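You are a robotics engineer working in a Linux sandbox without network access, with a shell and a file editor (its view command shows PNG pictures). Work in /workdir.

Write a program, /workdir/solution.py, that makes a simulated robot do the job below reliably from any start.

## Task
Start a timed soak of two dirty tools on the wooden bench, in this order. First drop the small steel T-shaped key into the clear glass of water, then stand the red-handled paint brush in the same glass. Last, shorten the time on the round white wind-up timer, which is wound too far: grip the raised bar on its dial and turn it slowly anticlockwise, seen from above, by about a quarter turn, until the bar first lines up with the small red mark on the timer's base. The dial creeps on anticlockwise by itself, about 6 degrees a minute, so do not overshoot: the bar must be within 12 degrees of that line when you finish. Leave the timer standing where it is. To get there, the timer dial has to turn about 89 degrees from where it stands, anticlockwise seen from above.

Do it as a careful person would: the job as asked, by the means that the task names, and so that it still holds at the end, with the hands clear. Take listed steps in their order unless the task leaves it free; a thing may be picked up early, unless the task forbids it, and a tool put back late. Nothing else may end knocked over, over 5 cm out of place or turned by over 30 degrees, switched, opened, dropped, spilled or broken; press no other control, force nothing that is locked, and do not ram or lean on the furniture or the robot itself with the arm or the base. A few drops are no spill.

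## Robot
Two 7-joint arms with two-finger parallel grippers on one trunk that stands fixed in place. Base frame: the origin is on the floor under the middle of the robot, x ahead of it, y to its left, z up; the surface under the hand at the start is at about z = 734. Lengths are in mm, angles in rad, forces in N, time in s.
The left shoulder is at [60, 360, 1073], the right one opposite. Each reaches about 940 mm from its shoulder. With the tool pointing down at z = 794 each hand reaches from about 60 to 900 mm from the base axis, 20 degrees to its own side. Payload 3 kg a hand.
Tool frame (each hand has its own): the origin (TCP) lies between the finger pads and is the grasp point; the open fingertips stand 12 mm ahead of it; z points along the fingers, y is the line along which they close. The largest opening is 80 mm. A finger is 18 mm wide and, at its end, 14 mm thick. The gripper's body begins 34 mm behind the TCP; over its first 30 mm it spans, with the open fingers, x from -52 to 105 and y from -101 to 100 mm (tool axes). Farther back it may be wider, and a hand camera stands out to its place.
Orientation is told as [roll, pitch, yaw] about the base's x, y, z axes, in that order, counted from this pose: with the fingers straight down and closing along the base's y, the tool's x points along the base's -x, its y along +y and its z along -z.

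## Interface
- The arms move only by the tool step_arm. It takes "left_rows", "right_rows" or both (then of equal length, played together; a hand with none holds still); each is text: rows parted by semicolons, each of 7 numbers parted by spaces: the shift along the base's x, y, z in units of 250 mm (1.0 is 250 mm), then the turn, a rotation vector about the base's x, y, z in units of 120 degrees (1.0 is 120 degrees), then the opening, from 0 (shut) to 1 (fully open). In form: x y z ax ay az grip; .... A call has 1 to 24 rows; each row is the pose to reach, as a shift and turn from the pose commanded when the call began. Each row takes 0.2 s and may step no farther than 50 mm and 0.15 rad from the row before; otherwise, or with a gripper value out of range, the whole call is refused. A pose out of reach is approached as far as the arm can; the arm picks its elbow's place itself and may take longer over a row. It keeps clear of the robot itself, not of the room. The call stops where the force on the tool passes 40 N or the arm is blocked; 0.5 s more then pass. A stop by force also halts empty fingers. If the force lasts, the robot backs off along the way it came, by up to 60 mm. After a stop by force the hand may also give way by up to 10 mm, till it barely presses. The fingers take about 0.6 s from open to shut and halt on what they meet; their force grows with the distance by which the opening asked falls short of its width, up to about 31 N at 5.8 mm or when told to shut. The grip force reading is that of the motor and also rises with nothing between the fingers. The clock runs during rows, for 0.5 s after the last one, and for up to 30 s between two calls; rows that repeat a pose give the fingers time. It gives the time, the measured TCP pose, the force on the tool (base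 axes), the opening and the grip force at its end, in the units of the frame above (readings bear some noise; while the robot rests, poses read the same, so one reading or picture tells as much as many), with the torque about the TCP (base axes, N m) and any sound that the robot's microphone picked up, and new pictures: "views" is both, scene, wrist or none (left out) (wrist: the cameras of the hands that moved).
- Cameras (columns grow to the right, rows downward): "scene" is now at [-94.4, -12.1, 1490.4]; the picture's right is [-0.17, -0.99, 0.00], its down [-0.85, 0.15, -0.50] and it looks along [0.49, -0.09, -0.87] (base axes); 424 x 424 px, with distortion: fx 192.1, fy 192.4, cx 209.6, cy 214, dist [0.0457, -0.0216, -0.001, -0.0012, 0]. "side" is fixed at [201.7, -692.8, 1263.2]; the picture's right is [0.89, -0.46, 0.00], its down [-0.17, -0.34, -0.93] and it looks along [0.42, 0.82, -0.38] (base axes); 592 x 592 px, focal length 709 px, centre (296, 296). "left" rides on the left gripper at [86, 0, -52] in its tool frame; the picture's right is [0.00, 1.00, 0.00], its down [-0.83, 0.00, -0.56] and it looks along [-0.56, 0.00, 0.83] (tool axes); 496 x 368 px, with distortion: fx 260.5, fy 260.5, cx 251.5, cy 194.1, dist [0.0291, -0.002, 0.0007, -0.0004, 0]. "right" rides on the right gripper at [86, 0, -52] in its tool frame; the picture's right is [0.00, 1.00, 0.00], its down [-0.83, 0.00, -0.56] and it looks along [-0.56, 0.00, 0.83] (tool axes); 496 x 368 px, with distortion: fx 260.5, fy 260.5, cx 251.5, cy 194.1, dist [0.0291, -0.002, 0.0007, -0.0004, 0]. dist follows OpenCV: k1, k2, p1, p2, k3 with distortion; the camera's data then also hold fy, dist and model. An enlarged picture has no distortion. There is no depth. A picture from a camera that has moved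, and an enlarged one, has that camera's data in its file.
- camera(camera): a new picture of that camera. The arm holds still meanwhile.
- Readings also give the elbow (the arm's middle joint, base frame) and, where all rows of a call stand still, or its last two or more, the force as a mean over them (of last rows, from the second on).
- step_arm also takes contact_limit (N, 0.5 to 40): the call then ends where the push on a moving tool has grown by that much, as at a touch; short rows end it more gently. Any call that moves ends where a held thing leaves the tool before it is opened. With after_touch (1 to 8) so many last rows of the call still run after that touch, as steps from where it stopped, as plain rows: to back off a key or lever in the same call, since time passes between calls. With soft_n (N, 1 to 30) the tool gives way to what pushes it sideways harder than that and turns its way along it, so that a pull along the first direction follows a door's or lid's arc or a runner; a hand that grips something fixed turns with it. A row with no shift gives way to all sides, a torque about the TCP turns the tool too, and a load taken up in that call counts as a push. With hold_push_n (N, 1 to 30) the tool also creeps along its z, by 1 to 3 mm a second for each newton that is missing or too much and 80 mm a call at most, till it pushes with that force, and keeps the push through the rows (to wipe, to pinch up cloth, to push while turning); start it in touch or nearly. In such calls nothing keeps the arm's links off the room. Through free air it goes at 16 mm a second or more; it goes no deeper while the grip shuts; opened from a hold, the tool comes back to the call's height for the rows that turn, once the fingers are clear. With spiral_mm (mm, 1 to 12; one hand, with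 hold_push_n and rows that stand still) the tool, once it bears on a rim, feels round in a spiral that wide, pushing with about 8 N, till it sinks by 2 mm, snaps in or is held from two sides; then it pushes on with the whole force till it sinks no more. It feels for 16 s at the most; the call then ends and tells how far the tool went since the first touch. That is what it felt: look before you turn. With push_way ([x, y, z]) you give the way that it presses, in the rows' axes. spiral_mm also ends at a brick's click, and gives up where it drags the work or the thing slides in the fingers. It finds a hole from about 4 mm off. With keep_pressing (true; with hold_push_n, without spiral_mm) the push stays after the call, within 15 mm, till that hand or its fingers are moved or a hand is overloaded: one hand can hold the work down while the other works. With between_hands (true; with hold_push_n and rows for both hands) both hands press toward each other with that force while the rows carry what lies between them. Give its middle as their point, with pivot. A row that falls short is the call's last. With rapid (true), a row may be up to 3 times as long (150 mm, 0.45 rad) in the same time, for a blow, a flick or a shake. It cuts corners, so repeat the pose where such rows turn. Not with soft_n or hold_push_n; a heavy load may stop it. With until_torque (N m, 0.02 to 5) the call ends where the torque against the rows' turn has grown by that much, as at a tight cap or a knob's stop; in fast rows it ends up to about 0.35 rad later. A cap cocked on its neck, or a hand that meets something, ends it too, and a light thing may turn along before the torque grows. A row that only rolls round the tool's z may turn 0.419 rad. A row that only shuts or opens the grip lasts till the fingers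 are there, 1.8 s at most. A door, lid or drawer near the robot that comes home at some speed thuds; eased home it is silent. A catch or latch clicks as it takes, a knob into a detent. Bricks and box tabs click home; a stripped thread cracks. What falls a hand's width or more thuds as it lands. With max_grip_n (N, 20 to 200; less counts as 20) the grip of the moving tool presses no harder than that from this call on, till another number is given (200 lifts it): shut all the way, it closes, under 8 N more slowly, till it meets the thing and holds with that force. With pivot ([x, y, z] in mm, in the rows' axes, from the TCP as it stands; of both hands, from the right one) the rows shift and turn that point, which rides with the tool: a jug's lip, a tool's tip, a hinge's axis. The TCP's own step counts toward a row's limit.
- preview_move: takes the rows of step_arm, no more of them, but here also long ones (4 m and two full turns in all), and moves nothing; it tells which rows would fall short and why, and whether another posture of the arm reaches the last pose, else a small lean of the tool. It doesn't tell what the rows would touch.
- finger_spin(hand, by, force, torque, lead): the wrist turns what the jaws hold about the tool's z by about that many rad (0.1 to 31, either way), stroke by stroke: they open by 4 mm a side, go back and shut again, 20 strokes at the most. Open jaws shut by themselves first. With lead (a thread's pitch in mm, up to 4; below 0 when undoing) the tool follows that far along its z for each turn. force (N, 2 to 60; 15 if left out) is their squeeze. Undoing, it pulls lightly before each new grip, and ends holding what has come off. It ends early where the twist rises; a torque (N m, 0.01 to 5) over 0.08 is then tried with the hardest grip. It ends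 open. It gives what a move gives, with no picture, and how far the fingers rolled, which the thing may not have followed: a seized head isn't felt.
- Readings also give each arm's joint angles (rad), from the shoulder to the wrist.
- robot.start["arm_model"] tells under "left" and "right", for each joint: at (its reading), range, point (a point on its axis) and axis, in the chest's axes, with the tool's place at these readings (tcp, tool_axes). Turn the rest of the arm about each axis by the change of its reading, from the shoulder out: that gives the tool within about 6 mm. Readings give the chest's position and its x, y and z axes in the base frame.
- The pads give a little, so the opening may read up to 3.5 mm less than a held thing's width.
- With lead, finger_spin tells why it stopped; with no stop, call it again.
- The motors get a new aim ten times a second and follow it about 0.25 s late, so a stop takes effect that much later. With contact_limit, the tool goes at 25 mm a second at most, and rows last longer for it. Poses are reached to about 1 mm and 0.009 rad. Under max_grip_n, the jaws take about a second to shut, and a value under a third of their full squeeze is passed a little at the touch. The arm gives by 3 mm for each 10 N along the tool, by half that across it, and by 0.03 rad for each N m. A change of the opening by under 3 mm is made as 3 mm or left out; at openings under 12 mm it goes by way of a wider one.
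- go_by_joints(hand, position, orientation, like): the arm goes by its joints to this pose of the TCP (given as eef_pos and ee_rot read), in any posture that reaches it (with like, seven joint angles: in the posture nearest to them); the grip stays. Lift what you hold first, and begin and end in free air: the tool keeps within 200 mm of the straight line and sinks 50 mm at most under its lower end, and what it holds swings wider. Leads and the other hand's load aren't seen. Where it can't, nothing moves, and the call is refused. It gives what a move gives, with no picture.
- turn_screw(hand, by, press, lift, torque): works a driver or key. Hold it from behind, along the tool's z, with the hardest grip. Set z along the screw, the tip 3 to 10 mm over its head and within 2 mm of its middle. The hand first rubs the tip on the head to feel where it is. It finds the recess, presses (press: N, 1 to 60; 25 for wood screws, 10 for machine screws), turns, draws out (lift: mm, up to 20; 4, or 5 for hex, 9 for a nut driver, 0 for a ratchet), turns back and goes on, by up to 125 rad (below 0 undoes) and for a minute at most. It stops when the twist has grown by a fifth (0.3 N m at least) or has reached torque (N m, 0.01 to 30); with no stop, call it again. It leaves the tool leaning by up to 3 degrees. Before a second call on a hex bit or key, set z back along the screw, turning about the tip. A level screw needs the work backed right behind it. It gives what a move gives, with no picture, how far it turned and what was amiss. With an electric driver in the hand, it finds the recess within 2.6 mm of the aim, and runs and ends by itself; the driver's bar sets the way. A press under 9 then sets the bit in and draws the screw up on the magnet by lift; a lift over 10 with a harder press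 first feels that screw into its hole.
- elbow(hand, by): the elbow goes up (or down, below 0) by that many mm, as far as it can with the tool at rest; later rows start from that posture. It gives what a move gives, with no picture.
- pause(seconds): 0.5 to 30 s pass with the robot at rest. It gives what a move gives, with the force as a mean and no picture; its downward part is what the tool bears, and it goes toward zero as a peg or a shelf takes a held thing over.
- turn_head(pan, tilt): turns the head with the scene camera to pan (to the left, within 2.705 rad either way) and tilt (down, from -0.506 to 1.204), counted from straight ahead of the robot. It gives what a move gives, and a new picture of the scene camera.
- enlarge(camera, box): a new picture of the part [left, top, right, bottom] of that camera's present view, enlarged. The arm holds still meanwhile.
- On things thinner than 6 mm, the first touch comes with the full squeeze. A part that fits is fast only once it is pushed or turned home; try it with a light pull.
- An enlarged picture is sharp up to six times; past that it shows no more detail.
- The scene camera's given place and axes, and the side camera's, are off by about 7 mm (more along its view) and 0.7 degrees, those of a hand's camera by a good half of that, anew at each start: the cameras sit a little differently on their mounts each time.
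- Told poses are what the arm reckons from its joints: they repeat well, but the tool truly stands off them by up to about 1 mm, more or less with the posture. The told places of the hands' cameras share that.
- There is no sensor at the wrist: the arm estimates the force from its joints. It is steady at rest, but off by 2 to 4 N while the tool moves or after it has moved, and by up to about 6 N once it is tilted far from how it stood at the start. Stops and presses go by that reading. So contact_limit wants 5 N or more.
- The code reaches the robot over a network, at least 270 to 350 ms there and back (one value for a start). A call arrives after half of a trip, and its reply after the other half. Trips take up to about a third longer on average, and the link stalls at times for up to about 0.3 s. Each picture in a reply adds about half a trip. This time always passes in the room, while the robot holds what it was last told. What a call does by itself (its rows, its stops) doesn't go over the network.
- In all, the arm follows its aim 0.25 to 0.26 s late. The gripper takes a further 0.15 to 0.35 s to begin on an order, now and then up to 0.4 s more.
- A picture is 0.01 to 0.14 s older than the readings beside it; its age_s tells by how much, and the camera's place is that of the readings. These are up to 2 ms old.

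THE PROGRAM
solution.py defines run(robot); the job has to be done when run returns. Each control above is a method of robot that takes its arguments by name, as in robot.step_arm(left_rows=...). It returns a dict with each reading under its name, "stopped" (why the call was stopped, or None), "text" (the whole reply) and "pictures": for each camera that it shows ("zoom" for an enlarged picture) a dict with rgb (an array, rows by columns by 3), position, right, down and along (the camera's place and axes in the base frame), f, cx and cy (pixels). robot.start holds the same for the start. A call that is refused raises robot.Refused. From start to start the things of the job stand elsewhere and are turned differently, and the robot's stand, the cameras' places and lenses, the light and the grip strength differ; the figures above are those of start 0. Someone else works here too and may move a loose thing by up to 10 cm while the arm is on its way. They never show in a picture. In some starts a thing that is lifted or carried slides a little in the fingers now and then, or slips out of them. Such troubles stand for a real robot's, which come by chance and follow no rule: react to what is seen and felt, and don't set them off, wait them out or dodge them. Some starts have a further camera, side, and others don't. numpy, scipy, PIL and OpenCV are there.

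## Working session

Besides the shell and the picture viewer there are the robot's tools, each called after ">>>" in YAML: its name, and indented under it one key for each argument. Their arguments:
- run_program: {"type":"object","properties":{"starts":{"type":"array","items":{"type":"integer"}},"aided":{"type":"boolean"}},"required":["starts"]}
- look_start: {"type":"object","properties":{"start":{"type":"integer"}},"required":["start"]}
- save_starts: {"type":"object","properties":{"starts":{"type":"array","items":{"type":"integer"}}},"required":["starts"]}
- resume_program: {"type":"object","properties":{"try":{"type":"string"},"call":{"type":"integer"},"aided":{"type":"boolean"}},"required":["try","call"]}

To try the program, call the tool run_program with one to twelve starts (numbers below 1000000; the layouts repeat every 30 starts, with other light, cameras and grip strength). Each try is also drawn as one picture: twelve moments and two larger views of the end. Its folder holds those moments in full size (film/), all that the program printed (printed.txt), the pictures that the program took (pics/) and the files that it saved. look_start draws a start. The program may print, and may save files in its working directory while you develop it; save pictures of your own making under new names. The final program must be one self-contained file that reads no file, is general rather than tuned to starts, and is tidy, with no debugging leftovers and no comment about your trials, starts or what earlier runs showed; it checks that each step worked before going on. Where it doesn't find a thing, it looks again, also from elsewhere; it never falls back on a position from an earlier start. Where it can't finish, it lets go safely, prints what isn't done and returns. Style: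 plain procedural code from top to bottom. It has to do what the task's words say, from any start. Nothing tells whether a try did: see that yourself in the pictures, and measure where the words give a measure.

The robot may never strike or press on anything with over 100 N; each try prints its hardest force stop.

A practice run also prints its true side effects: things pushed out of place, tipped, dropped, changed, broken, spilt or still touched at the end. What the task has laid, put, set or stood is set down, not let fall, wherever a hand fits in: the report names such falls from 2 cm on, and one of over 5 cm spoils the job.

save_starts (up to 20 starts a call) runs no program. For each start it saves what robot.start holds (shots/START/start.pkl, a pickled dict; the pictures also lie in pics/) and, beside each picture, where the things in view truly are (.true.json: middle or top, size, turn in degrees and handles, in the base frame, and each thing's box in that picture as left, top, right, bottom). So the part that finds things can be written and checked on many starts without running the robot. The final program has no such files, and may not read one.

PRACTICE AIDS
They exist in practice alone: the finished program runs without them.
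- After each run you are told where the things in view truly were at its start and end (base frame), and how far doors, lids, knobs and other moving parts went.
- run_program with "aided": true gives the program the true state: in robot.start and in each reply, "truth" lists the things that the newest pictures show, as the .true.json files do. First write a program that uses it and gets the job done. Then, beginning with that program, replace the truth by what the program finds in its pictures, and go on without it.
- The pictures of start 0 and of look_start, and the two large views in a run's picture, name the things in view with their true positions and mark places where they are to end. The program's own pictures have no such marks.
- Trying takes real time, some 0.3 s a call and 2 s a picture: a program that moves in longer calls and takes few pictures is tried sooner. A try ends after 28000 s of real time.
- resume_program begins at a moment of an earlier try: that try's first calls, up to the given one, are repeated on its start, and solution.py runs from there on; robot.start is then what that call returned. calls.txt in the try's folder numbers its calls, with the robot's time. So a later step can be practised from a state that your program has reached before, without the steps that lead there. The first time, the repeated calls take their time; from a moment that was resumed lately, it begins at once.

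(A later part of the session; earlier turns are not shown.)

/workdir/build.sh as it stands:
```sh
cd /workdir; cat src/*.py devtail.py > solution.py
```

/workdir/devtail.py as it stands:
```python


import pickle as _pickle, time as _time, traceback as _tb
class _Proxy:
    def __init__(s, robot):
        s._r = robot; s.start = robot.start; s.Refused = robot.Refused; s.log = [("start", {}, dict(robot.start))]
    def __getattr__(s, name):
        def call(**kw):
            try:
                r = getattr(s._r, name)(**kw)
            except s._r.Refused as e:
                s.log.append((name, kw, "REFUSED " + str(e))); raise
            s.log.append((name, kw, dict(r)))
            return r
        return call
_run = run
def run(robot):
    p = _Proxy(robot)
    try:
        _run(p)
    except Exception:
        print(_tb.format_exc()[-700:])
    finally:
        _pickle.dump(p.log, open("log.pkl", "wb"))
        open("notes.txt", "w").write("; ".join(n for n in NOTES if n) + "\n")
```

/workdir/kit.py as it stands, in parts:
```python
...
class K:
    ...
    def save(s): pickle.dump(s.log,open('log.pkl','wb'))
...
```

>>> run_program:
  starts: [1033,1034,1038,1040,1043,1045,1054,1076,1080,1091]

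```text
start 1033: the program ran to its end; ended at 239 s after 117 calls; force stops 0; side effects: none; picture: runs/042_start1033/film.png
truly, at the start (base frame, mm): small steel t key middle [609.0, -79.0, 738.0], turned -12.0 degrees; glass tumbler middle [595.0, -8.0, 780.0], turned -90.0 degrees; medium red paint brush middle [641.0, 116.0, 741.0], turned 31.0 degrees; timer dial middle [717.0, -113.0, 763.0], turned to 268.8 degrees (shut 0.0, open 330.0); black webbing strap middle [617.0, 261.0, 743.0], its own corners [[614.0, 134.0, 735.0], [606.0, 294.0, 747.0], [587.0, 318.0, 741.0], [584.0, 141.0, 735.0]], 88% lying open; pale grey light switch middle [627.0, 298.0, 740.0], turned -73.0 degrees; big led bulb middle [720.0, 115.0, 766.0], turned -76.0 degrees; blue bottle opener middle [746.0, 257.0, 736.0], turned -150.0 degrees; red perfume bottle middle [771.0, 329.0, 749.0], turned 35.0 degrees; black power adapter middle [651.0, 61.0, 749.0], turned 176.0 degrees; keyboard power slider middle [676.0, -195.0, 751.0], slid to 0.0 (shut 0.0, open 5.0); brown capacitor middle [690.0, -215.0, 757.0], turned -64.0 degrees; brown capacitor middle [699.0, -211.0, 757.0], turned -63.0 degrees; black and red screwdriver middle [661.0, -382.0, 749.0], turned -53.0 degrees; black aerial middle [570.0, 450.0, 740.0], turned -90.0 degrees; keyboard battery spring middle [680.0, -139.0, 746.0], slid to 2.6 (shut 0.0, open 6.0)
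truly, at the end (base frame, mm): small steel t key middle [594.0, -8.0, 750.0], turned -40.0 degrees; glass tumbler middle [595.0, -8.0, 780.0], turned -90.0 degrees; medium red paint brush middle [572.0, 19.0, 832.0], turned -47.0 degrees; timer dial middle [717.0, -112.0, 763.0], turned to 184.2 degrees (shut 0.0, open 330.0); junction box lid middle [582.0, -459.0, 758.0], turned -134.0 degrees; black aerial middle [570.0, 450.0, 740.0], turned -90.0 degrees; white junction box middle [579.0, -455.0, 745.0], turned -134.0 degrees; black and red screwdriver middle [661.0, -382.0, 749.0], turned -53.0 degrees; blue plastic clip middle [599.0, -598.0, 744.0], turned -90.0 degrees; white card insert middle [630.0, 610.0, 763.0], turned -167.0 degrees; pale grey light switch middle [627.0, 298.0, 740.0], turned -73.0 degrees; black webbing strap middle [617.0, 262.0, 743.0], its own corners [[614.0, 134.0, 735.0], [606.0, 295.0, 747.0], [587.0, 318.0, 741.0], [584.0, 141.0, 735.0]], 88% lying open; black trim bar middle [688.0, 557.0, 741.0], turned -159.0 degrees; round yellow sticker middle [746.0, 470.0, 762.0], its own corners [[735.0, 481.0, 762.0], [735.0, 459.0, 762.0], [761.0, 459.0, 762.0], [761.0, 481.0, 762.0]], 100% lying open; clear case lid middle [752.0, -500.0, 760.0], turned to -0.0 degrees (shut 0.0, open 150.0); small black speaker middle [744.0, -494.0, 746.0], turned 174.0 degrees
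truly, parts that move: timer dial turns from 0 (shut) to 330 (open) degrees: 268.8 at the start, 184.2 to 268.8 on the way, 184.2 at the end; keyboard power slider slides from 0 (shut) to 5 (open) mm: 0 at the start, 0 to 0 on the way, 0 at the end; keyboard battery spring slides from 0 (shut) to 6 (open) mm: 2.6 at the start, 2.6 to 2.6 on the way, 2.6 at the end; clear case lid turns from 0 (shut) to 150 (open) degrees: -0 at the start, -0 to -0 on the way, -0 at the end; carriage guide rod slides from 0 (shut) to 26 (open) mm: 0 at the start, 0 to 0 on the way, 0 at the end

start 1034: the program ran to its end; ended at 199 s after 96 calls; force stops 0; side effects: none; picture: runs/042_start1034/film.png
truly, at the start (base frame, mm): small steel t key middle [619.0, -85.0, 738.0], turned 10.0 degrees; glass tumbler middle [595.0, -8.0, 780.0], turned -90.0 degrees; medium red paint brush middle [641.0, 117.0, 741.0], turned 31.0 degrees; timer dial middle [717.0, -113.0, 763.0], turned to 268.9 degrees (shut 0.0, open 330.0); black webbing strap middle [616.0, 262.0, 743.0], its own corners [[614.0, 135.0, 735.0], [606.0, 295.0, 747.0], [587.0, 318.0, 741.0], [584.0, 142.0, 735.0]], 88% lying open; pale grey light switch middle [627.0, 298.0, 740.0], turned -73.0 degrees; big led bulb middle [720.0, 115.0, 766.0], turned -76.0 degrees; black power adapter middle [651.0, 61.0, 749.0], turned 176.0 degrees; blue bottle opener middle [746.0, 257.0, 736.0], turned -150.0 degrees; black aerial middle [570.0, 450.0, 740.0], turned -90.0 degrees; red perfume bottle middle [771.0, 329.0, 749.0], turned 35.0 degrees; black and red screwdriver middle [661.0, -382.0, 749.0], turned -53.0 degrees; keyboard power slider middle [676.0, -195.0, 751.0], slid to 0.0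 (shut 0.0, open 5.0); brown capacitor middle [690.0, -215.0, 757.0], turned -64.0 degrees; brown capacitor middle [699.0, -210.0, 757.0], turned -63.0 degrees; grey battery cover middle [790.0, 83.0, 741.0], turned -133.0 degrees
truly, at the end (base frame, mm): small steel t key middle [594.0, -8.0, 750.0], turned -14.0 degrees; glass tumbler middle [595.0, -8.0, 780.0], turned -90.0 degrees; medium red paint brush middle [575.0, 22.0, 833.0], turned -56.0 degrees; timer dial middle [717.0, -111.0, 763.0], turned to 183.1 degrees (shut 0.0, open 330.0); junction box lid middle [582.0, -459.0, 758.0], turned -134.0 degrees; black aerial middle [570.0, 450.0, 740.0], turned -90.0 degrees; white junction box middle [579.0, -455.0, 745.0], turned -134.0 degrees; black and red screwdriver middle [661.0, -382.0, 749.0], turned -53.0 degrees; blue plastic clip middle [599.0, -598.0, 744.0], turned -90.0 degrees; white card insert middle [630.0, 610.0, 763.0], turned -167.0 degrees; pale grey light switch middle [627.0, 298.0, 740.0], turned -73.0 degrees; black trim bar middle [688.0, 557.0, 741.0], turned -159.0 degrees; black webbing strap middle [616.0, 262.0, 743.0], its own corners [[614.0, 135.0, 735.0], [606.0, 295.0, 747.0], [587.0, 318.0, 741.0], [584.0, 142.0, 735.0]], 88% lying open; round yellow sticker middle [746.0, 470.0, 762.0], its own corners [[735.0, 481.0, 762.0], [735.0, 459.0, 762.0], [761.0, 459.0, 762.0], [761.0, 481.0, 762.0]], 100% lying open; clear case lid middle [752.0, -500.0, 760.0], turned to -0.0 degrees (shut 0.0, open 150.0); small black speaker middle [744.0, -494.0, 746.0], turned 174.0 degrees
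truly, parts that move: timer dial turns from 0 (shut) to 330 (open) degrees: 268.9 at the start, 183.1 to 268.9 on the way, 183.1 at the end; keyboard power slider slides from 0 (shut) to 5 (open) mm: 0 at the start, 0 to 0 on the way, 0 at the end; clear case lid turns from 0 (shut) to 150 (open) degrees: -0 at the start, -0 to -0 on the way, -0 at the end; keyboard battery spring slides from 0 (shut) to 6 (open) mm: 2.6 at the start, 2.6 to 2.6 on the way, 2.6 at the end; carriage guide rod slides from 0 (shut) to 26 (open) mm: 0 at the start, 0 to 0 on the way, 0 at the end

start 1038: the program ran to its end; ended at 206 s after 98 calls; force stops 1, the hardest at 40 N; side effects: none; picture: runs/042_start1038/film.png
truly, at the start (base frame, mm): small steel t key middle [822.0, -1.0, 738.0], turned -19.0 degrees; glass tumbler middle [645.0, -8.0, 780.0], turned -90.0 degrees; medium red paint brush middle [691.0, 116.0, 741.0], turned 31.0 degrees; timer dial middle [767.0, -113.0, 763.0], turned to 268.8 degrees (shut 0.0, open 330.0); black webbing strap middle [667.0, 261.0, 743.0], its own corners [[664.0, 134.0, 735.0], [656.0, 294.0, 747.0], [637.0, 318.0, 741.0], [634.0, 141.0, 735.0]], 88% lying open; big led bulb middle [770.0, 115.0, 766.0], turned -76.0 degrees; pale grey light switch middle [677.0, 298.0, 740.0], turned -73.0 degrees; black power adapter middle [701.0, 61.0, 749.0], turned 176.0 degrees; blue bottle opener middle [796.0, 257.0, 736.0], turned -150.0 degrees; red perfume bottle middle [821.0, 329.0, 749.0], turned 35.0 degrees; black and red screwdriver middle [711.0, -382.0, 749.0], turned -53.0 degrees; keyboard power slider middle [726.0, -195.0, 751.0], slid to 0.0 (shut 0.0, open 5.0); brown capacitor middle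 [740.0, -215.0, 757.0], turned -64.0 degrees; grey battery cover middle [840.0, 83.0, 741.0], turned -133.0 degrees; brown capacitor middle [749.0, -211.0, 757.0], turned -63.0 degrees; junction box lid middle [632.0, -459.0, 758.0], turned -134.0 degrees
truly, at the end (base frame, mm): small steel t key middle [644.0, -9.0, 750.0], turned 37.0 degrees; glass tumbler middle [645.0, -8.0, 780.0], turned -90.0 degrees; medium red paint brush middle [628.0, 20.0, 829.0], turned -60.0 degrees; timer dial middle [767.0, -112.0, 763.0], turned to 183.7 degrees (shut 0.0, open 330.0); junction box lid middle [632.0, -459.0, 758.0], turned -134.0 degrees; black aerial middle [620.0, 450.0, 740.0], turned -90.0 degrees; white junction box middle [629.0, -455.0, 745.0], turned -134.0 degrees; black and red screwdriver middle [711.0, -382.0, 749.0], turned -53.0 degrees; blue plastic clip middle [649.0, -598.0, 744.0], turned -90.0 degrees; white card insert middle [680.0, 610.0, 763.0], turned -167.0 degrees; pale grey light switch middle [677.0, 298.0, 740.0], turned -73.0 degrees; black trim bar middle [738.0, 557.0, 741.0], turned -159.0 degrees; black webbing strap middle [667.0, 261.0, 743.0], its own corners [[664.0, 134.0, 735.0], [656.0, 295.0, 747.0], [637.0, 318.0, 741.0], [634.0, 141.0, 735.0]], 88% lying open; round yellow sticker middle [796.0, 470.0, 762.0], its own corners [[785.0, 481.0, 762.0], [785.0, 459.0, 762.0], [811.0, 459.0, 762.0], [811.0, 481.0, 762.0]], 100% lying open; clear case lid middle [802.0, -500.0, 760.0], turned to -0.0 degrees (shut 0.0, open 150.0); small black speaker middle [794.0, -494.0, 746.0], turned 174.0 degrees
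truly, parts that move: timer dial turns from 0 (shut) to 330 (open) degrees: 268.8 at the start, 183.7 to 268.8 on the way, 183.7 at the end; keyboard power slider slides from 0 (shut) to 5 (open) mm: 0 at the start, 0 to 0 on the way, 0 at the end; clear case lid turns from 0 (shut) to 150 (open) degrees: -0 at the start, -0 to -0 on the way, -0 at the end; keyboard battery spring slides from 0 (shut) to 6 (open) mm: 2.6 at the start, 2.6 to 2.6 on the way, 2.6 at the end; pale grey light switch rocker turns from -6 (shut) to 6 (open) degrees: -6 at the start, -6 to -6 on the way, -6 at the end; carriage guide rod slides from 0 (shut) to 26 (open) mm: 0 at the start, 0 to 0 on the way, 0 at the end

start 1040: the program ran to its end; ended at 356 s after 167 calls; force stops 1, the hardest at 40 N; side effects: none; picture: runs/042_start1040/film.png
truly, at the start (base frame, mm): small steel t key middle [733.0, 33.0, 738.0], turned -99.0 degrees; glass tumbler middle [653.0, 5.0, 780.0], turned 168.0 degrees; medium red paint brush middle [691.0, 166.0, 741.0], turned 31.0 degrees; timer dial middle [767.0, -63.0, 763.0], turned to 268.8 degrees (shut 0.0, open 330.0); black webbing strap middle [667.0, 311.0, 743.0], its own corners [[664.0, 184.0, 735.0], [656.0, 344.0, 747.0], [637.0, 368.0, 741.0], [634.0, 191.0, 735.0]], 88% lying open; pale grey light switch middle [677.0, 348.0, 740.0], turned -73.0 degrees; keyboard power slider middle [726.0, -145.0, 751.0], slid to 0.0 (shut 0.0, open 5.0); brown capacitor middle [740.0, -165.0, 757.0], turned -64.0 degrees; black and red screwdriver middle [711.0, -332.0, 749.0], turned -53.0 degrees; brown capacitor middle [749.0, -161.0, 757.0], turned -63.0 degrees; grey aaa battery middle [741.0, -111.0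, 747.0], turned -63.0 degrees; black keyboard middle [746.0, -221.0, 745.0], turned -63.0 degrees; green aaa battery middle [761.0, -150.0, 747.0], turned -63.0 degrees; black power adapter middle [701.0, 111.0, 749.0], turned 176.0 degrees; big led bulb middle [770.0, 165.0, 766.0], turned -76.0 degrees; round wind-up timer middle [767.0, -63.0, 747.0], turned -63.0 degrees
truly, at the end (base frame, mm): small steel t key middle [655.0, 5.0, 750.0], turned -142.0 degrees; glass tumbler middle [653.0, 5.0, 780.0], turned 168.0 degrees; medium red paint brush middle [636.0, 33.0, 829.0], turned -59.0 degrees; timer dial middle [771.0, -62.0, 763.0], turned to 180.1 degrees (shut 0.0, open 330.0); junction box lid middle [632.0, -409.0, 758.0], turned -134.0 degrees; white junction box middle [629.0, -405.0, 745.0], turned -134.0 degrees; black aerial middle [620.0, 500.0, 740.0], turned -90.0 degrees; blue plastic clip middle [649.0, -548.0, 744.0], turned -90.0 degrees; pale grey light switch middle [677.0, 348.0, 740.0], turned -73.0 degrees; black webbing strap middle [667.0, 311.0, 743.0], its own corners [[664.0, 184.0, 735.0], [656.0, 344.0, 747.0], [637.0, 368.0, 741.0], [634.0, 191.0, 735.0]], 88% lying open; black and red screwdriver middle [711.0, -332.0, 749.0], turned -53.0 degrees; clear case lid middle [802.0, -450.0, 760.0], turned to -0.0 degrees (shut 0.0, open 150.0); round yellow sticker middle [796.0, 520.0, 762.0], its own corners [[785.0, 531.0, 762.0], [785.0, 509.0, 762.0], [811.0, 509.0, 762.0], [811.0, 531.0, 762.0]], 100% lying open; white card insert middle [680.0, 660.0, 763.0], turned -167.0 degrees; small black speaker middle [794.0, -444.0, 746.0], turned 174.0 degrees; black trim bar middle [738.0, 607.0, 741.0], turned -159.0 degrees
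truly, parts that move: timer dial turns from 0 (shut) to 330 (open) degrees: 268.8 at the start, 180.1 to 268.8 on the way, 180.1 at the end; keyboard power slider slides from 0 (shut) to 5 (open) mm: 0 at the start, 0 to 0 on the way, 0 at the end; clear case lid turns from 0 (shut) to 150 (open) degrees: -0 at the start, -0 to -0 on the way, -0 at the end; keyboard battery spring slides from 0 (shut) to 6 (open) mm: 2.6 at the start, 2.6 to 2.6 on the way, 2.6 at the end; carriage guide rod slides from 0 (shut) to 26 (open) mm: 0 at the start, 0 to 0 on the way, 0 at the end

start 1043: the program ran to its end; ended at 202 s after 98 calls; force stops 0; side effects: none; picture: runs/042_start1043/film.png
truly, at the start (base frame, mm): small steel t key middle [567.0, -82.0, 738.0], turned -171.0 degrees; glass tumbler middle [595.0, -8.0, 780.0], turned -90.0 degrees; medium red paint brush middle [641.0, 116.0, 741.0], turned 31.0 degrees; timer dial middle [717.0, -113.0, 763.0], turned to 268.8 degrees (shut 0.0, open 330.0); big led bulb middle [720.0, 115.0, 766.0], turned -76.0 degrees; black webbing strap middle [617.0, 261.0, 743.0], its own corners [[614.0, 134.0, 735.0], [606.0, 294.0, 747.0], [587.0, 318.0, 741.0], [584.0, 141.0, 735.0]], 88% lying open; pale grey light switch middle [627.0, 298.0, 740.0], turned -73.0 degrees; black and red screwdriver middle [661.0, -382.0, 749.0], turned -53.0 degrees; blue bottle opener middle [746.0, 257.0, 736.0], turned -150.0 degrees; junction box lid middle [582.0, -459.0, 758.0], turned -134.0 degrees; black power adapter middle [651.0, 61.0, 749.0], turned 176.0 degrees; red perfume bottle middle [771.0, 329.0, 749.0], turned 35.0 degrees; white junction box middle [579.0, -455.0, 745.0], turned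 -134.0 degrees; black keyboard middle [696.0, -271.0, 745.0], turned -63.0 degrees; brown capacitor middle [690.0, -215.0, 757.0], turned -64.0 degrees; grey battery cover middle [790.0, 83.0, 741.0], turned -133.0 degrees
truly, at the end (base frame, mm): small steel t key middle [596.0, -8.0, 750.0], turned -165.0 degrees; glass tumbler middle [595.0, -8.0, 780.0], turned -90.0 degrees; medium red paint brush middle [579.0, 21.0, 829.0], turned -61.0 degrees; timer dial middle [717.0, -112.0, 763.0], turned to 182.6 degrees (shut 0.0, open 330.0); junction box lid middle [582.0, -459.0, 758.0], turned -134.0 degrees; black aerial middle [570.0, 450.0, 740.0], turned -90.0 degrees; white junction box middle [579.0, -455.0, 745.0], turned -134.0 degrees; black and red screwdriver middle [661.0, -382.0, 749.0], turned -53.0 degrees; blue plastic clip middle [599.0, -598.0, 744.0], turned -90.0 degrees; white card insert middle [630.0, 610.0, 763.0], turned -167.0 degrees; pale grey light switch middle [627.0, 298.0, 740.0], turned -73.0 degrees; black webbing strap middle [617.0, 262.0, 743.0], its own corners [[614.0, 134.0, 735.0], [606.0, 295.0, 747.0], [587.0, 318.0, 741.0], [584.0, 141.0, 735.0]], 88% lying open; black trim bar middle [688.0, 557.0, 741.0], turned -159.0 degrees; round yellow sticker middle [746.0, 470.0, 762.0], its own corners [[735.0, 481.0, 762.0], [735.0, 459.0, 762.0], [761.0, 459.0, 762.0], [761.0, 481.0, 762.0]], 100% lying open; clear case lid middle [752.0, -500.0, 760.0], turned to -0.0 degrees (shut 0.0, open 150.0); small black speaker middle [744.0, -494.0, 746.0], turned 174.0 degrees
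truly, parts that move: timer dial turns from 0 (shut) to 330 (open) degrees: 268.8 at the start, 182.6 to 268.8 on the way, 182.6 at the end; clear case lid turns from 0 (shut) to 150 (open) degrees: -0 at the start, -0 to -0 on the way, -0 at the end; keyboard battery spring slides from 0 (shut) to 6 (open) mm: 2.6 at the start, 2.6 to 2.6 on the way, 2.6 at the end; keyboard power slider slides from 0 (shut) to 5 (open) mm: 0 at the start, 0 to 0 on the way, 0 at the end; carriage guide rod slides from 0 (shut) to 26 (open) mm: 0 at the start, 0 to 0 on the way, 0 at the end

start 1045: the program ran to its end; ended at 211 s after 99 calls; force stops 0; side effects: none; picture: runs/042_start1045/film.png
truly, at the start (base frame, mm): small steel t key middle [667.0, -11.0, 738.0], turned 90.0 degrees; glass tumbler middle [595.0, -8.0, 780.0], turned -90.0 degrees; medium red paint brush middle [641.0, 117.0, 741.0], turned 31.0 degrees; timer dial middle [717.0, -113.0, 763.0], turned to 268.8 degrees (shut 0.0, open 330.0); black and red screwdriver middle [661.0, -382.0, 749.0], turned -53.0 degrees; brown capacitor middle [690.0, -215.0, 757.0], turned -64.0 degrees; brown capacitor middle [699.0, -210.0, 757.0], turned -63.0 degrees; keyboard power slider middle [676.0, -195.0, 751.0], slid to 0.0 (shut 0.0, open 5.0); black keyboard middle [696.0, -271.0, 745.0], turned -63.0 degrees; green aaa battery middle [711.0, -200.0, 747.0], turned -63.0 degrees; junction box lid middle [582.0, -459.0, 758.0], turned -134.0 degrees; grey aaa battery middle [691.0, -161.0, 747.0], turned -63.0 degrees; white junction box middle [579.0, -455.0, 745.0], turned -134.0 degrees; carriage guide rod middle [791.0, -295.0, 752.0], slid to 0.0 (shut 0.0, open 26.0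); black lens carriage middle [798.0, -225.0, 748.0], turned -90.0 degrees; round wind-up timer middle [717.0, -113.0, 747.0], turned -63.0 degrees
truly, at the end (base frame, mm): small steel t key middle [596.0, -9.0, 750.0], turned 115.0 degrees; glass tumbler middle [595.0, -8.0, 780.0], turned -90.0 degrees; medium red paint brush middle [574.0, 20.0, 830.0], turned -53.0 degrees; timer dial middle [716.0, -112.0, 763.0], turned to 183.1 degrees (shut 0.0, open 330.0); junction box lid middle [582.0, -459.0, 758.0], turned -134.0 degrees; black aerial middle [570.0, 450.0, 740.0], turned -90.0 degrees; white junction box middle [579.0, -455.0, 745.0], turned -134.0 degrees; black and red screwdriver middle [661.0, -382.0, 749.0], turned -53.0 degrees; blue plastic clip middle [599.0, -598.0, 744.0], turned -90.0 degrees; white card insert middle [630.0, 610.0, 763.0], turned -167.0 degrees; pale grey light switch middle [627.0, 298.0, 740.0], turned -73.0 degrees; black trim bar middle [688.0, 557.0, 741.0], turned -159.0 degrees; black webbing strap middle [616.0, 262.0, 743.0], its own corners [[614.0, 135.0, 735.0], [606.0, 295.0, 747.0], [587.0, 318.0, 741.0], [584.0, 142.0, 735.0]], 88% lying open; round yellow sticker middle [746.0, 470.0, 762.0], its own corners [[735.0, 481.0, 762.0], [735.0, 459.0, 762.0], [761.0, 459.0, 762.0], [761.0, 481.0, 762.0]], 100% lying open; clear case lid middle [752.0, -500.0, 760.0], turned to -0.0 degrees (shut 0.0, open 150.0); small black speaker middle [744.0, -494.0, 746.0], turned 174.0 degrees
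truly, parts that move: timer dial turns from 0 (shut) to 330 (open) degrees: 268.8 at the start, 183.1 to 268.8 on the way, 183.1 at the end; keyboard power slider slides from 0 (shut) to 5 (open) mm: 0 at the start, 0 to 0 on the way, 0 at the end; carriage guide rod slides from 0 (shut) to 26 (open) mm: 0 at the start, 0 to 0 on the way, 0 at the end; clear case lid turns from 0 (shut) to 150 (open) degrees: -0 at the start, -0 to -0 on the way, -0 at the end; keyboard battery spring slides from 0 (shut) to 6 (open) mm: 2.6 at the start, 2.6 to 2.6 on the way, 2.6 at the end

start 1054: the program ran to its end; ended at 230 s after 114 calls; force stops 0; side effects: none; picture: runs/042_start1054/film.png
truly, at the start (base frame, mm): small steel t key middle [586.0, -30.0, 738.0], turned 5.0 degrees; glass tumbler middle [595.0, 42.0, 780.0], turned -90.0 degrees; medium red paint brush middle [641.0, 167.0, 741.0], turned 31.0 degrees; timer dial middle [717.0, -63.0, 763.0], turned to 268.8 degrees (shut 0.0, open 330.0); brown capacitor middle [690.0, -165.0, 757.0], turned -64.0 degrees; brown capacitor middle [699.0, -160.0, 757.0], turned -63.0 degrees; keyboard power slider middle [676.0, -145.0, 751.0], slid to 0.0 (shut 0.0, open 5.0); green aaa battery middle [711.0, -150.0, 747.0], turned -63.0 degrees; black keyboard middle [696.0, -221.0, 745.0], turned -63.0 degrees; grey aaa battery middle [691.0, -111.0, 747.0], turned -63.0 degrees; black and red screwdriver middle [661.0, -332.0, 749.0], turned -53.0 degrees; carriage guide rod middle [791.0, -245.0, 752.0], slid to 0.0 (shut 0.0, open 26.0); round wind-up timer middle [717.0, -63.0, 747.0], turned -63.0 degrees; black lens carriage middle [798.0, -175.0, 748.0], turned -90.0 degrees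; junction box lid middle [582.0, -409.0, 758.0], turned -134.0 degrees; black webbing strap middle [616.0, 312.0, 743.0], its own corners [[614.0, 185.0, 735.0], [606.0, 345.0, 747.0], [587.0, 368.0, 741.0], [584.0, 192.0, 735.0]], 88% lying open
truly, at the end (base frame, mm): small steel t key middle [594.0, 42.0, 751.0], turned 1.0 degrees; glass tumbler middle [595.0, 42.0, 780.0], turned -90.0 degrees; medium red paint brush middle [576.0, 71.0, 831.0], turned -64.0 degrees; timer dial middle [717.0, -63.0, 763.0], turned to 183.0 degrees (shut 0.0, open 330.0); junction box lid middle [582.0, -409.0, 758.0], turned -134.0 degrees; white junction box middle [579.0, -405.0, 745.0], turned -134.0 degrees; black aerial middle [570.0, 500.0, 740.0], turned -90.0 degrees; blue plastic clip middle [599.0, -548.0, 744.0], turned -90.0 degrees; black webbing strap middle [600.0, 317.0, 743.0], its own corners [[562.0, 198.0, 735.0], [600.0, 347.0, 746.0], [588.0, 375.0, 740.0], [534.0, 212.0, 735.0]], 86% lying open; pale grey light switch middle [627.0, 348.0, 740.0], turned -73.0 degrees; black and red screwdriver middle [661.0, -332.0, 749.0], turned -53.0 degrees; clear case lid middle [752.0, -450.0, 760.0], turned to -0.0 degrees (shut 0.0, open 150.0); round yellow sticker middle [746.0, 520.0, 762.0], its own corners [[735.0, 531.0, 762.0], [735.0, 509.0, 762.0], [761.0, 509.0, 762.0], [761.0, 531.0, 762.0]], 100% lying open; white card insert middle [630.0, 660.0, 763.0], turned -167.0 degrees; small black speaker middle [744.0, -444.0, 746.0], turned 174.0 degrees; black trim bar middle [688.0, 607.0, 741.0], turned -159.0 degrees
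truly, parts that move: timer dial turns from 0 (shut) to 330 (open) degrees: 268.8 at the start, 183 to 268.8 on the way, 183 at the end; keyboard power slider slides from 0 (shut) to 5 (open) mm: 0 at the start, 0 to 0 on the way, 0 at the end; carriage guide rod slides from 0 (shut) to 26 (open) mm: 0 at the start, 0 to 0 on the way, 0 at the end; clear case lid turns from 0 (shut) to 150 (open) degrees: -0 at the start, -0 to -0 on the way, -0 at the end; keyboard battery spring slides from 0 (shut) to 6 (open) mm: 2.6 at the start, 2.6 to 2.6 on the way, 2.6 at the end; perfume bottle sprayer slides from 0 (shut) to 2 (open) mm: -0 at the start, -0 to -0 on the way, -0 at the end

start 1076: the program ran to its end; ended at 202 s after 98 calls; force stops 0; side effects: none; picture: runs/042_start1076/film.png
truly, at the start (base frame, mm): small steel t key middle [517.0, -75.0, 738.0], turned 176.0 degrees; glass tumbler middle [545.0, -8.0, 780.0], turned -90.0 degrees; medium red paint brush middle [591.0, 116.0, 741.0], turned 31.0 degrees; timer dial middle [667.0, -113.0, 763.0], turned to 268.9 degrees (shut 0.0, open 330.0); big led bulb middle [670.0, 115.0, 766.0], turned -76.0 degrees; black power adapter middle [601.0, 61.0, 749.0], turned 176.0 degrees; black webbing strap middle [567.0, 262.0, 743.0], its own corners [[564.0, 134.0, 735.0], [556.0, 294.0, 747.0], [537.0, 318.0, 741.0], [534.0, 141.0, 735.0]], 88% lying open; black and red screwdriver middle [611.0, -382.0, 749.0], turned -53.0 degrees; brown capacitor middle [640.0, -215.0, 757.0], turned -64.0 degrees; keyboard power slider middle [626.0, -195.0, 751.0], slid to 0.0 (shut 0.0, open 5.0); brown capacitor middle [649.0, -210.0, 757.0], turned -63.0 degrees; black keyboard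 middle [646.0, -271.0, 745.0], turned -63.0 degrees; green aaa battery middle [661.0, -200.0, 747.0], turned -63.0 degrees; pale grey light switch middle [577.0, 298.0, 740.0], turned -73.0 degrees; grey aaa battery middle [641.0, -161.0, 747.0], turned -63.0 degrees; junction box lid middle [532.0, -459.0, 758.0], turned -134.0 degrees
truly, at the end (base frame, mm): small steel t key middle [546.0, -6.0, 750.0], turned -168.0 degrees; glass tumbler middle [545.0, -8.0, 780.0], turned -90.0 degrees; medium red paint brush middle [529.0, 20.0, 829.0], turned -60.0 degrees; timer dial middle [667.0, -112.0, 763.0], turned to 182.5 degrees (shut 0.0, open 330.0); junction box lid middle [532.0, -459.0, 758.0], turned -134.0 degrees; black aerial middle [520.0, 450.0, 740.0], turned -90.0 degrees; white junction box middle [529.0, -455.0, 745.0], turned -134.0 degrees; black and red screwdriver middle [611.0, -382.0, 749.0], turned -53.0 degrees; blue plastic clip middle [549.0, -598.0, 744.0], turned -90.0 degrees; white card insert middle [580.0, 610.0, 763.0], turned -167.0 degrees; pale grey light switch middle [577.0, 298.0, 740.0], turned -73.0 degrees; black trim bar middle [638.0, 557.0, 741.0], turned -159.0 degrees; black webbing strap middle [567.0, 262.0, 743.0], its own corners [[564.0, 134.0, 735.0], [556.0, 295.0, 747.0], [537.0, 318.0, 741.0], [534.0, 141.0, 735.0]], 88% lying open; round yellow sticker middle [696.0, 470.0, 762.0], its own corners [[685.0, 481.0, 762.0], [685.0, 459.0, 762.0], [711.0, 459.0, 762.0], [711.0, 481.0, 762.0]], 100% lying open; clear case lid middle [702.0, -500.0, 760.0], turned to -0.0 degrees (shut 0.0, open 150.0); small black speaker middle [694.0, -494.0, 746.0], turned 174.0 degrees
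truly, parts that move: timer dial turns from 0 (shut) to 330 (open) degrees: 268.9 at the start, 182.5 to 268.9 on the way, 182.5 at the end; keyboard power slider slides from 0 (shut) to 5 (open) mm: 0 at the start, 0 to 0 on the way, 0 at the end; clear case lid turns from 0 (shut) to 150 (open) degrees: -0 at the start, -0 to -0 on the way, -0 at the end; keyboard battery spring slides from 0 (shut) to 6 (open) mm: 2.6 at the start, 2.6 to 2.6 on the way, 2.6 at the end; carriage guide rod slides from 0 (shut) to 26 (open) mm: 0 at the start, 0 to 0 on the way, 0 at the end

start 1080: the program ran to its end; ended at 204 s after 97 calls; force stops 0; side effects: none; picture: runs/042_start1080/film.png
truly, at the start (base frame, mm): small steel t key middle [636.0, -59.0, 738.0], turned 86.0 degrees; glass tumbler middle [545.0, -58.0, 780.0], turned -90.0 degrees; medium red paint brush middle [591.0, 66.0, 741.0], turned 31.0 degrees; timer dial middle [667.0, -163.0, 763.0], turned to 268.9 degrees (shut 0.0, open 330.0); brown capacitor middle [640.0, -265.0, 757.0], turned -64.0 degrees; keyboard power slider middle [626.0, -245.0, 751.0], slid to 0.0 (shut 0.0, open 5.0); brown capacitor middle [649.0, -260.0, 757.0], turned -63.0 degrees; grey aaa battery middle [641.0, -211.0, 747.0], turned -63.0 degrees; green aaa battery middle [661.0, -250.0, 747.0], turned -63.0 degrees; black keyboard middle [646.0, -321.0, 745.0], turned -63.0 degrees; black and red screwdriver middle [611.0, -432.0, 749.0], turned -53.0 degrees; round wind-up timer middle [667.0, -163.0, 747.0], turned -63.0 degrees; black webbing strap middle [566.0, 212.0, 743.0], its own corners [[564.0, 84.0, 735.0], [556.0, 244.0, 747.0], [537.0, 268.0, 741.0], [534.0, 91.0, 735.0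]], 88% lying open; pale grey light switch middle [577.0, 248.0, 740.0], turned -73.0 degrees; carriage guide rod middle [741.0, -345.0, 752.0], slid to 0.0 (shut 0.0, open 26.0); black lens carriage middle [748.0, -275.0, 748.0], turned -90.0 degrees
truly, at the end (base frame, mm): small steel t key middle [544.0, -59.0, 750.0], turned 59.0 degrees; glass tumbler middle [545.0, -58.0, 780.0], turned -90.0 degrees; medium red paint brush middle [528.0, -30.0, 829.0], turned -58.0 degrees; timer dial middle [666.0, -163.0, 763.0], turned to 182.6 degrees (shut 0.0, open 330.0); junction box lid middle [532.0, -509.0, 758.0], turned -134.0 degrees; black aerial middle [520.0, 400.0, 740.0], turned -90.0 degrees; white junction box middle [529.0, -505.0, 745.0], turned -134.0 degrees; black and red screwdriver middle [611.0, -432.0, 749.0], turned -53.0 degrees; white card insert middle [580.0, 560.0, 763.0], turned -167.0 degrees; blue plastic clip middle [549.0, -648.0, 744.0], turned -90.0 degrees; round yellow sticker middle [696.0, 420.0, 762.0], its own corners [[685.0, 431.0, 762.0], [685.0, 409.0, 762.0], [711.0, 409.0, 762.0], [711.0, 431.0, 762.0]], 100% lying open; black keyboard middle [646.0, -321.0, 745.0], turned -63.0 degrees; pale grey light switch middle [577.0, 248.0, 740.0], turned -73.0 degrees; white power adapter middle [696.0, 421.0, 748.0], turned -90.0 degrees; clear case lid middle [702.0, -550.0, 760.0], turned to -0.0 degrees (shut 0.0, open 150.0); brown capacitor middle [640.0, -265.0, 757.0], turned -64.0 degrees
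truly, parts that move: timer dial turns from 0 (shut) to 330 (open) degrees: 268.9 at the start, 182.6 to 268.9 on the way, 182.6 at the end; keyboard power slider slides from 0 (shut) to 5 (open) mm: 0 at the start, 0 to 0 on the way, 0 at the end; carriage guide rod slides from 0 (shut) to 26 (open) mm: 0 at the start, 0 to 0 on the way, 0 at the end; keyboard battery spring slides from 0 (shut) to 6 (open) mm: 2.6 at the start, 2.6 to 2.6 on the way, 2.6 at the end; perfume bottle sprayer slides from 0 (shut) to 2 (open) mm: -0 at the start, -0 to -0 on the way, -0 at the end; clear case lid turns from 0 (shut) to 150 (open) degrees: -0 at the start, -0 to -0 on the way, -0 at the end

start 1091: the program ran to its end; ended at 200 s after 96 calls; force stops 0; side effects: none; picture: runs/042_start1091/film.png
truly, at the start (base frame, mm): small steel t key middle [704.0, 23.0, 738.0], turned 173.0 degrees; glass tumbler middle [572.0, 26.0, 780.0], turned -178.0 degrees; medium red paint brush middle [641.0, 166.0, 741.0], turned 31.0 degrees; timer dial middle [717.0, -63.0, 763.0], turned to 268.9 degrees (shut 0.0, open 330.0); keyboard power slider middle [676.0, -145.0, 751.0], slid to 0.0 (shut 0.0, open 5.0); brown capacitor middle [690.0, -165.0, 757.0], turned -64.0 degrees; brown capacitor middle [699.0, -161.0, 757.0], turned -63.0 degrees; black webbing strap middle [617.0, 311.0, 743.0], its own corners [[614.0, 184.0, 735.0], [606.0, 344.0, 747.0], [587.0, 368.0, 741.0], [584.0, 191.0, 735.0]], 88% lying open; grey aaa battery middle [691.0, -111.0, 747.0], turned -63.0 degrees; black and red screwdriver middle [661.0, -332.0, 749.0], turned -53.0 degrees; green aaa battery middle [711.0, -150.0, 747.0], turned -63.0 degrees; black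 keyboard middle [696.0, -221.0, 745.0], turned -63.0 degrees; pale grey light switch middle [627.0, 348.0, 740.0], turned -73.0 degrees; round wind-up timer middle [717.0, -63.0, 747.0], turned -63.0 degrees; black power adapter middle [651.0, 111.0, 749.0], turned 176.0 degrees; junction box lid middle [582.0, -409.0, 758.0], turned -134.0 degrees
truly, at the end (base frame, mm): small steel t key middle [573.0, 25.0, 750.0], turned 138.0 degrees; glass tumbler middle [572.0, 26.0, 780.0], turned -178.0 degrees; medium red paint brush middle [554.0, 55.0, 830.0], turned -59.0 degrees; timer dial middle [716.0, -62.0, 763.0], turned to 183.6 degrees (shut 0.0, open 330.0); junction box lid middle [582.0, -409.0, 758.0], turned -134.0 degrees; white junction box middle [579.0, -405.0, 745.0], turned -134.0 degrees; black aerial middle [570.0, 500.0, 740.0], turned -90.0 degrees; blue plastic clip middle [599.0, -548.0, 744.0], turned -90.0 degrees; pale grey light switch middle [627.0, 348.0, 740.0], turned -73.0 degrees; black webbing strap middle [617.0, 311.0, 743.0], its own corners [[614.0, 184.0, 735.0], [606.0, 344.0, 747.0], [587.0, 368.0, 741.0], [584.0, 191.0, 735.0]], 88% lying open; black and red screwdriver middle [661.0, -332.0, 749.0], turned -53.0 degrees; clear case lid middle [752.0, -450.0, 760.0], turned to -0.0 degrees (shut 0.0, open 150.0); round yellow sticker middle [746.0, 520.0, 762.0], its own corners [[735.0, 531.0, 762.0], [735.0, 509.0, 762.0], [761.0, 509.0, 762.0], [761.0, 531.0, 762.0]], 100% lying open; white card insert middle [630.0, 660.0, 763.0], turned -167.0 degrees; small black speaker middle [744.0, -444.0, 746.0], turned 174.0 degrees; black trim bar middle [688.0, 607.0, 741.0], turned -159.0 degrees
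truly, parts that move: timer dial turns from 0 (shut) to 330 (open) degrees: 268.9 at the start, 183.6 to 268.9 on the way, 183.6 at the end; keyboard power slider slides from 0 (shut) to 5 (open) mm: 0 at the start, 0 to 0 on the way, 0 at the end; clear case lid turns from 0 (shut) to 150 (open) degrees: -0 at the start, -0 to -0 on the way, -0 at the end; keyboard battery spring slides from 0 (shut) to 6 (open) mm: 2.6 at the start, 2.6 to 2.6 on the way, 2.6 at the end; carriage guide rod slides from 0 (shut) to 26 (open) mm: 0 at the start, 0 to 0 on the way, 0 at the end
```

```bash
cd /workdir && for s in 1033 1034 1038 1040 1043 1045 1054 1076 1080 1091; do echo -n "$s: $(cat runs/042_start$s/printed.txt | wc -c) "; done; echo; ls runs/042_start1038/film; grep -v "step_arm$\|camera$\|preview_move$\|enlarge$" runs/042_start1038/calls.txt runs/042_start1040/calls.txt | head; python3 - <<'E'
from PIL import Image, ImageDraw
import glob
S=[1033,1034,1038,1040,1043,1045,1054,1076,1080,1091]
W=Image.new('RGB',(330*5,245*4))
for k,s in enumerate(S):
    P=sorted(glob.glob(f'runs/042_start{s}/pics/*.png'))
    Z=[p for p in P if 'zoom' in p]
    last=Z[-1]
    # the last plain wrist pictures were taken after the brush was let go
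    plain=[p for p in P if 'zoom' not in p]
    for j,p in enumerate((plain[-1],last)):
        im=Image.open(p).convert('RGB').resize((330,245)); ImageDraw.Draw(im).text((4,4),str(s),fill=(255,255,0))
        W.paste(im,((k%5)*330,((k//5)*2+j)*245))
W.save('view/end10.png')
E
```

```text
1033: 0 1034: 0 1038: 0 1040: 0 1043: 0 1045: 0 1054: 0 1076: 0 1080: 0 1091: 0 
00_0s.png
01_12s.png
02_33s.png
03_46s.png
04_65s.png
05_87s.png
06_103s.png
07_126s.png
08_140s.png
09_161s.png
10_191s.png
11_206s.png
```

View /workdir/view/end10.png

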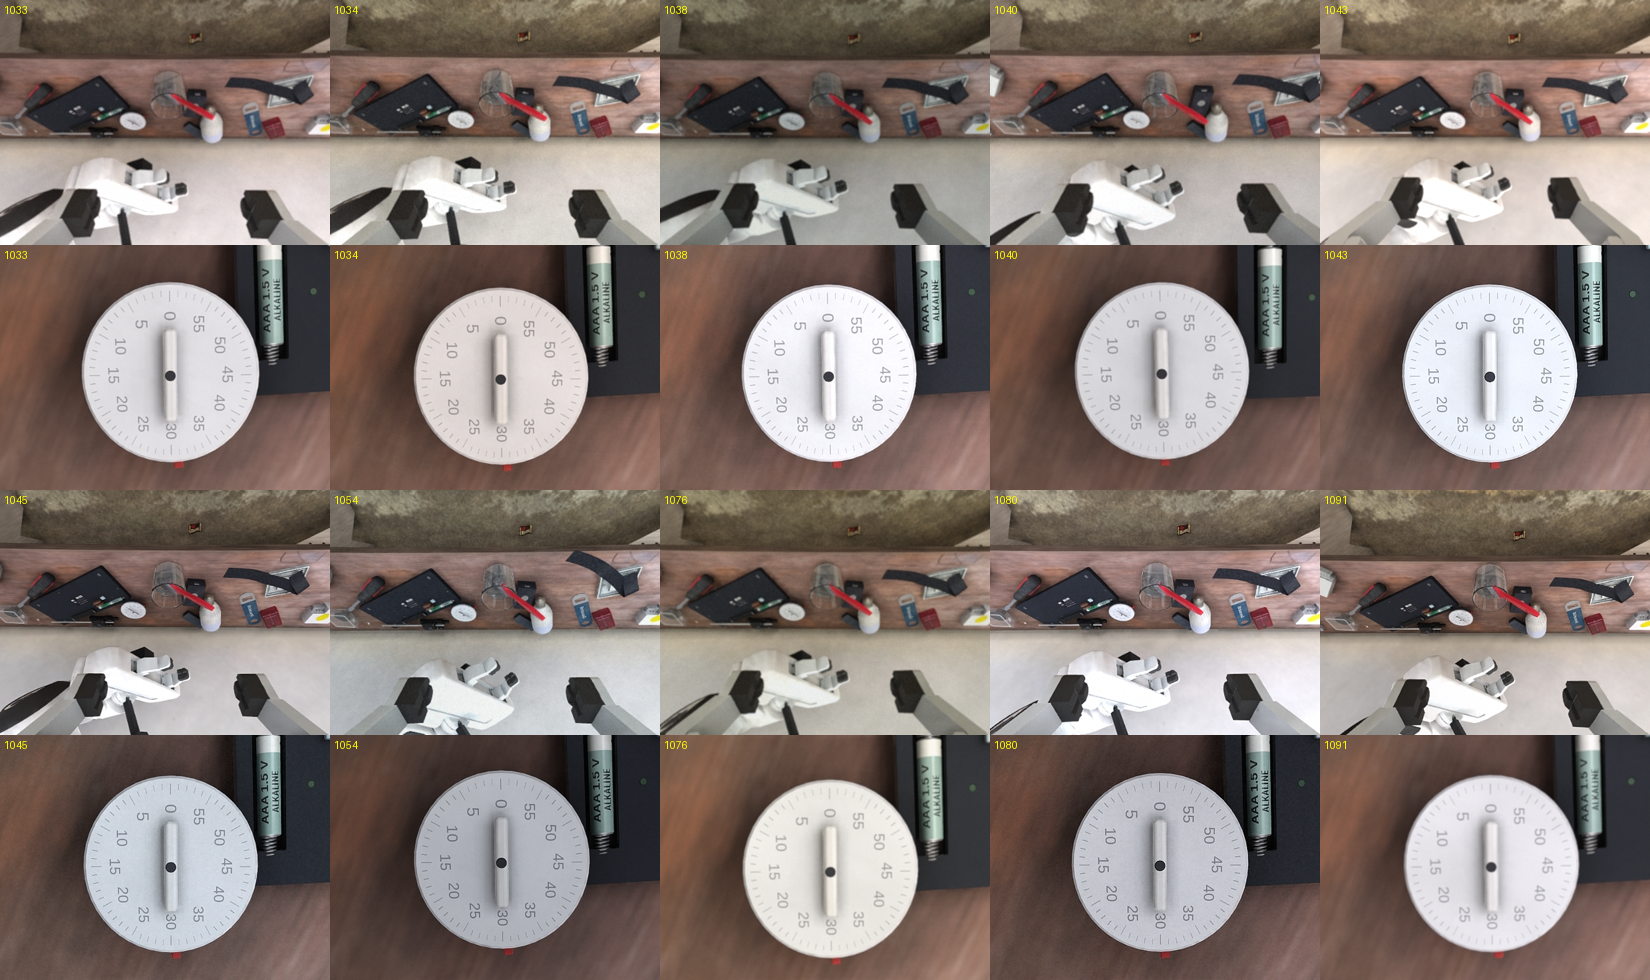

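```bash
cd /workdir && sh build.sh
```

```text
(no output)
```

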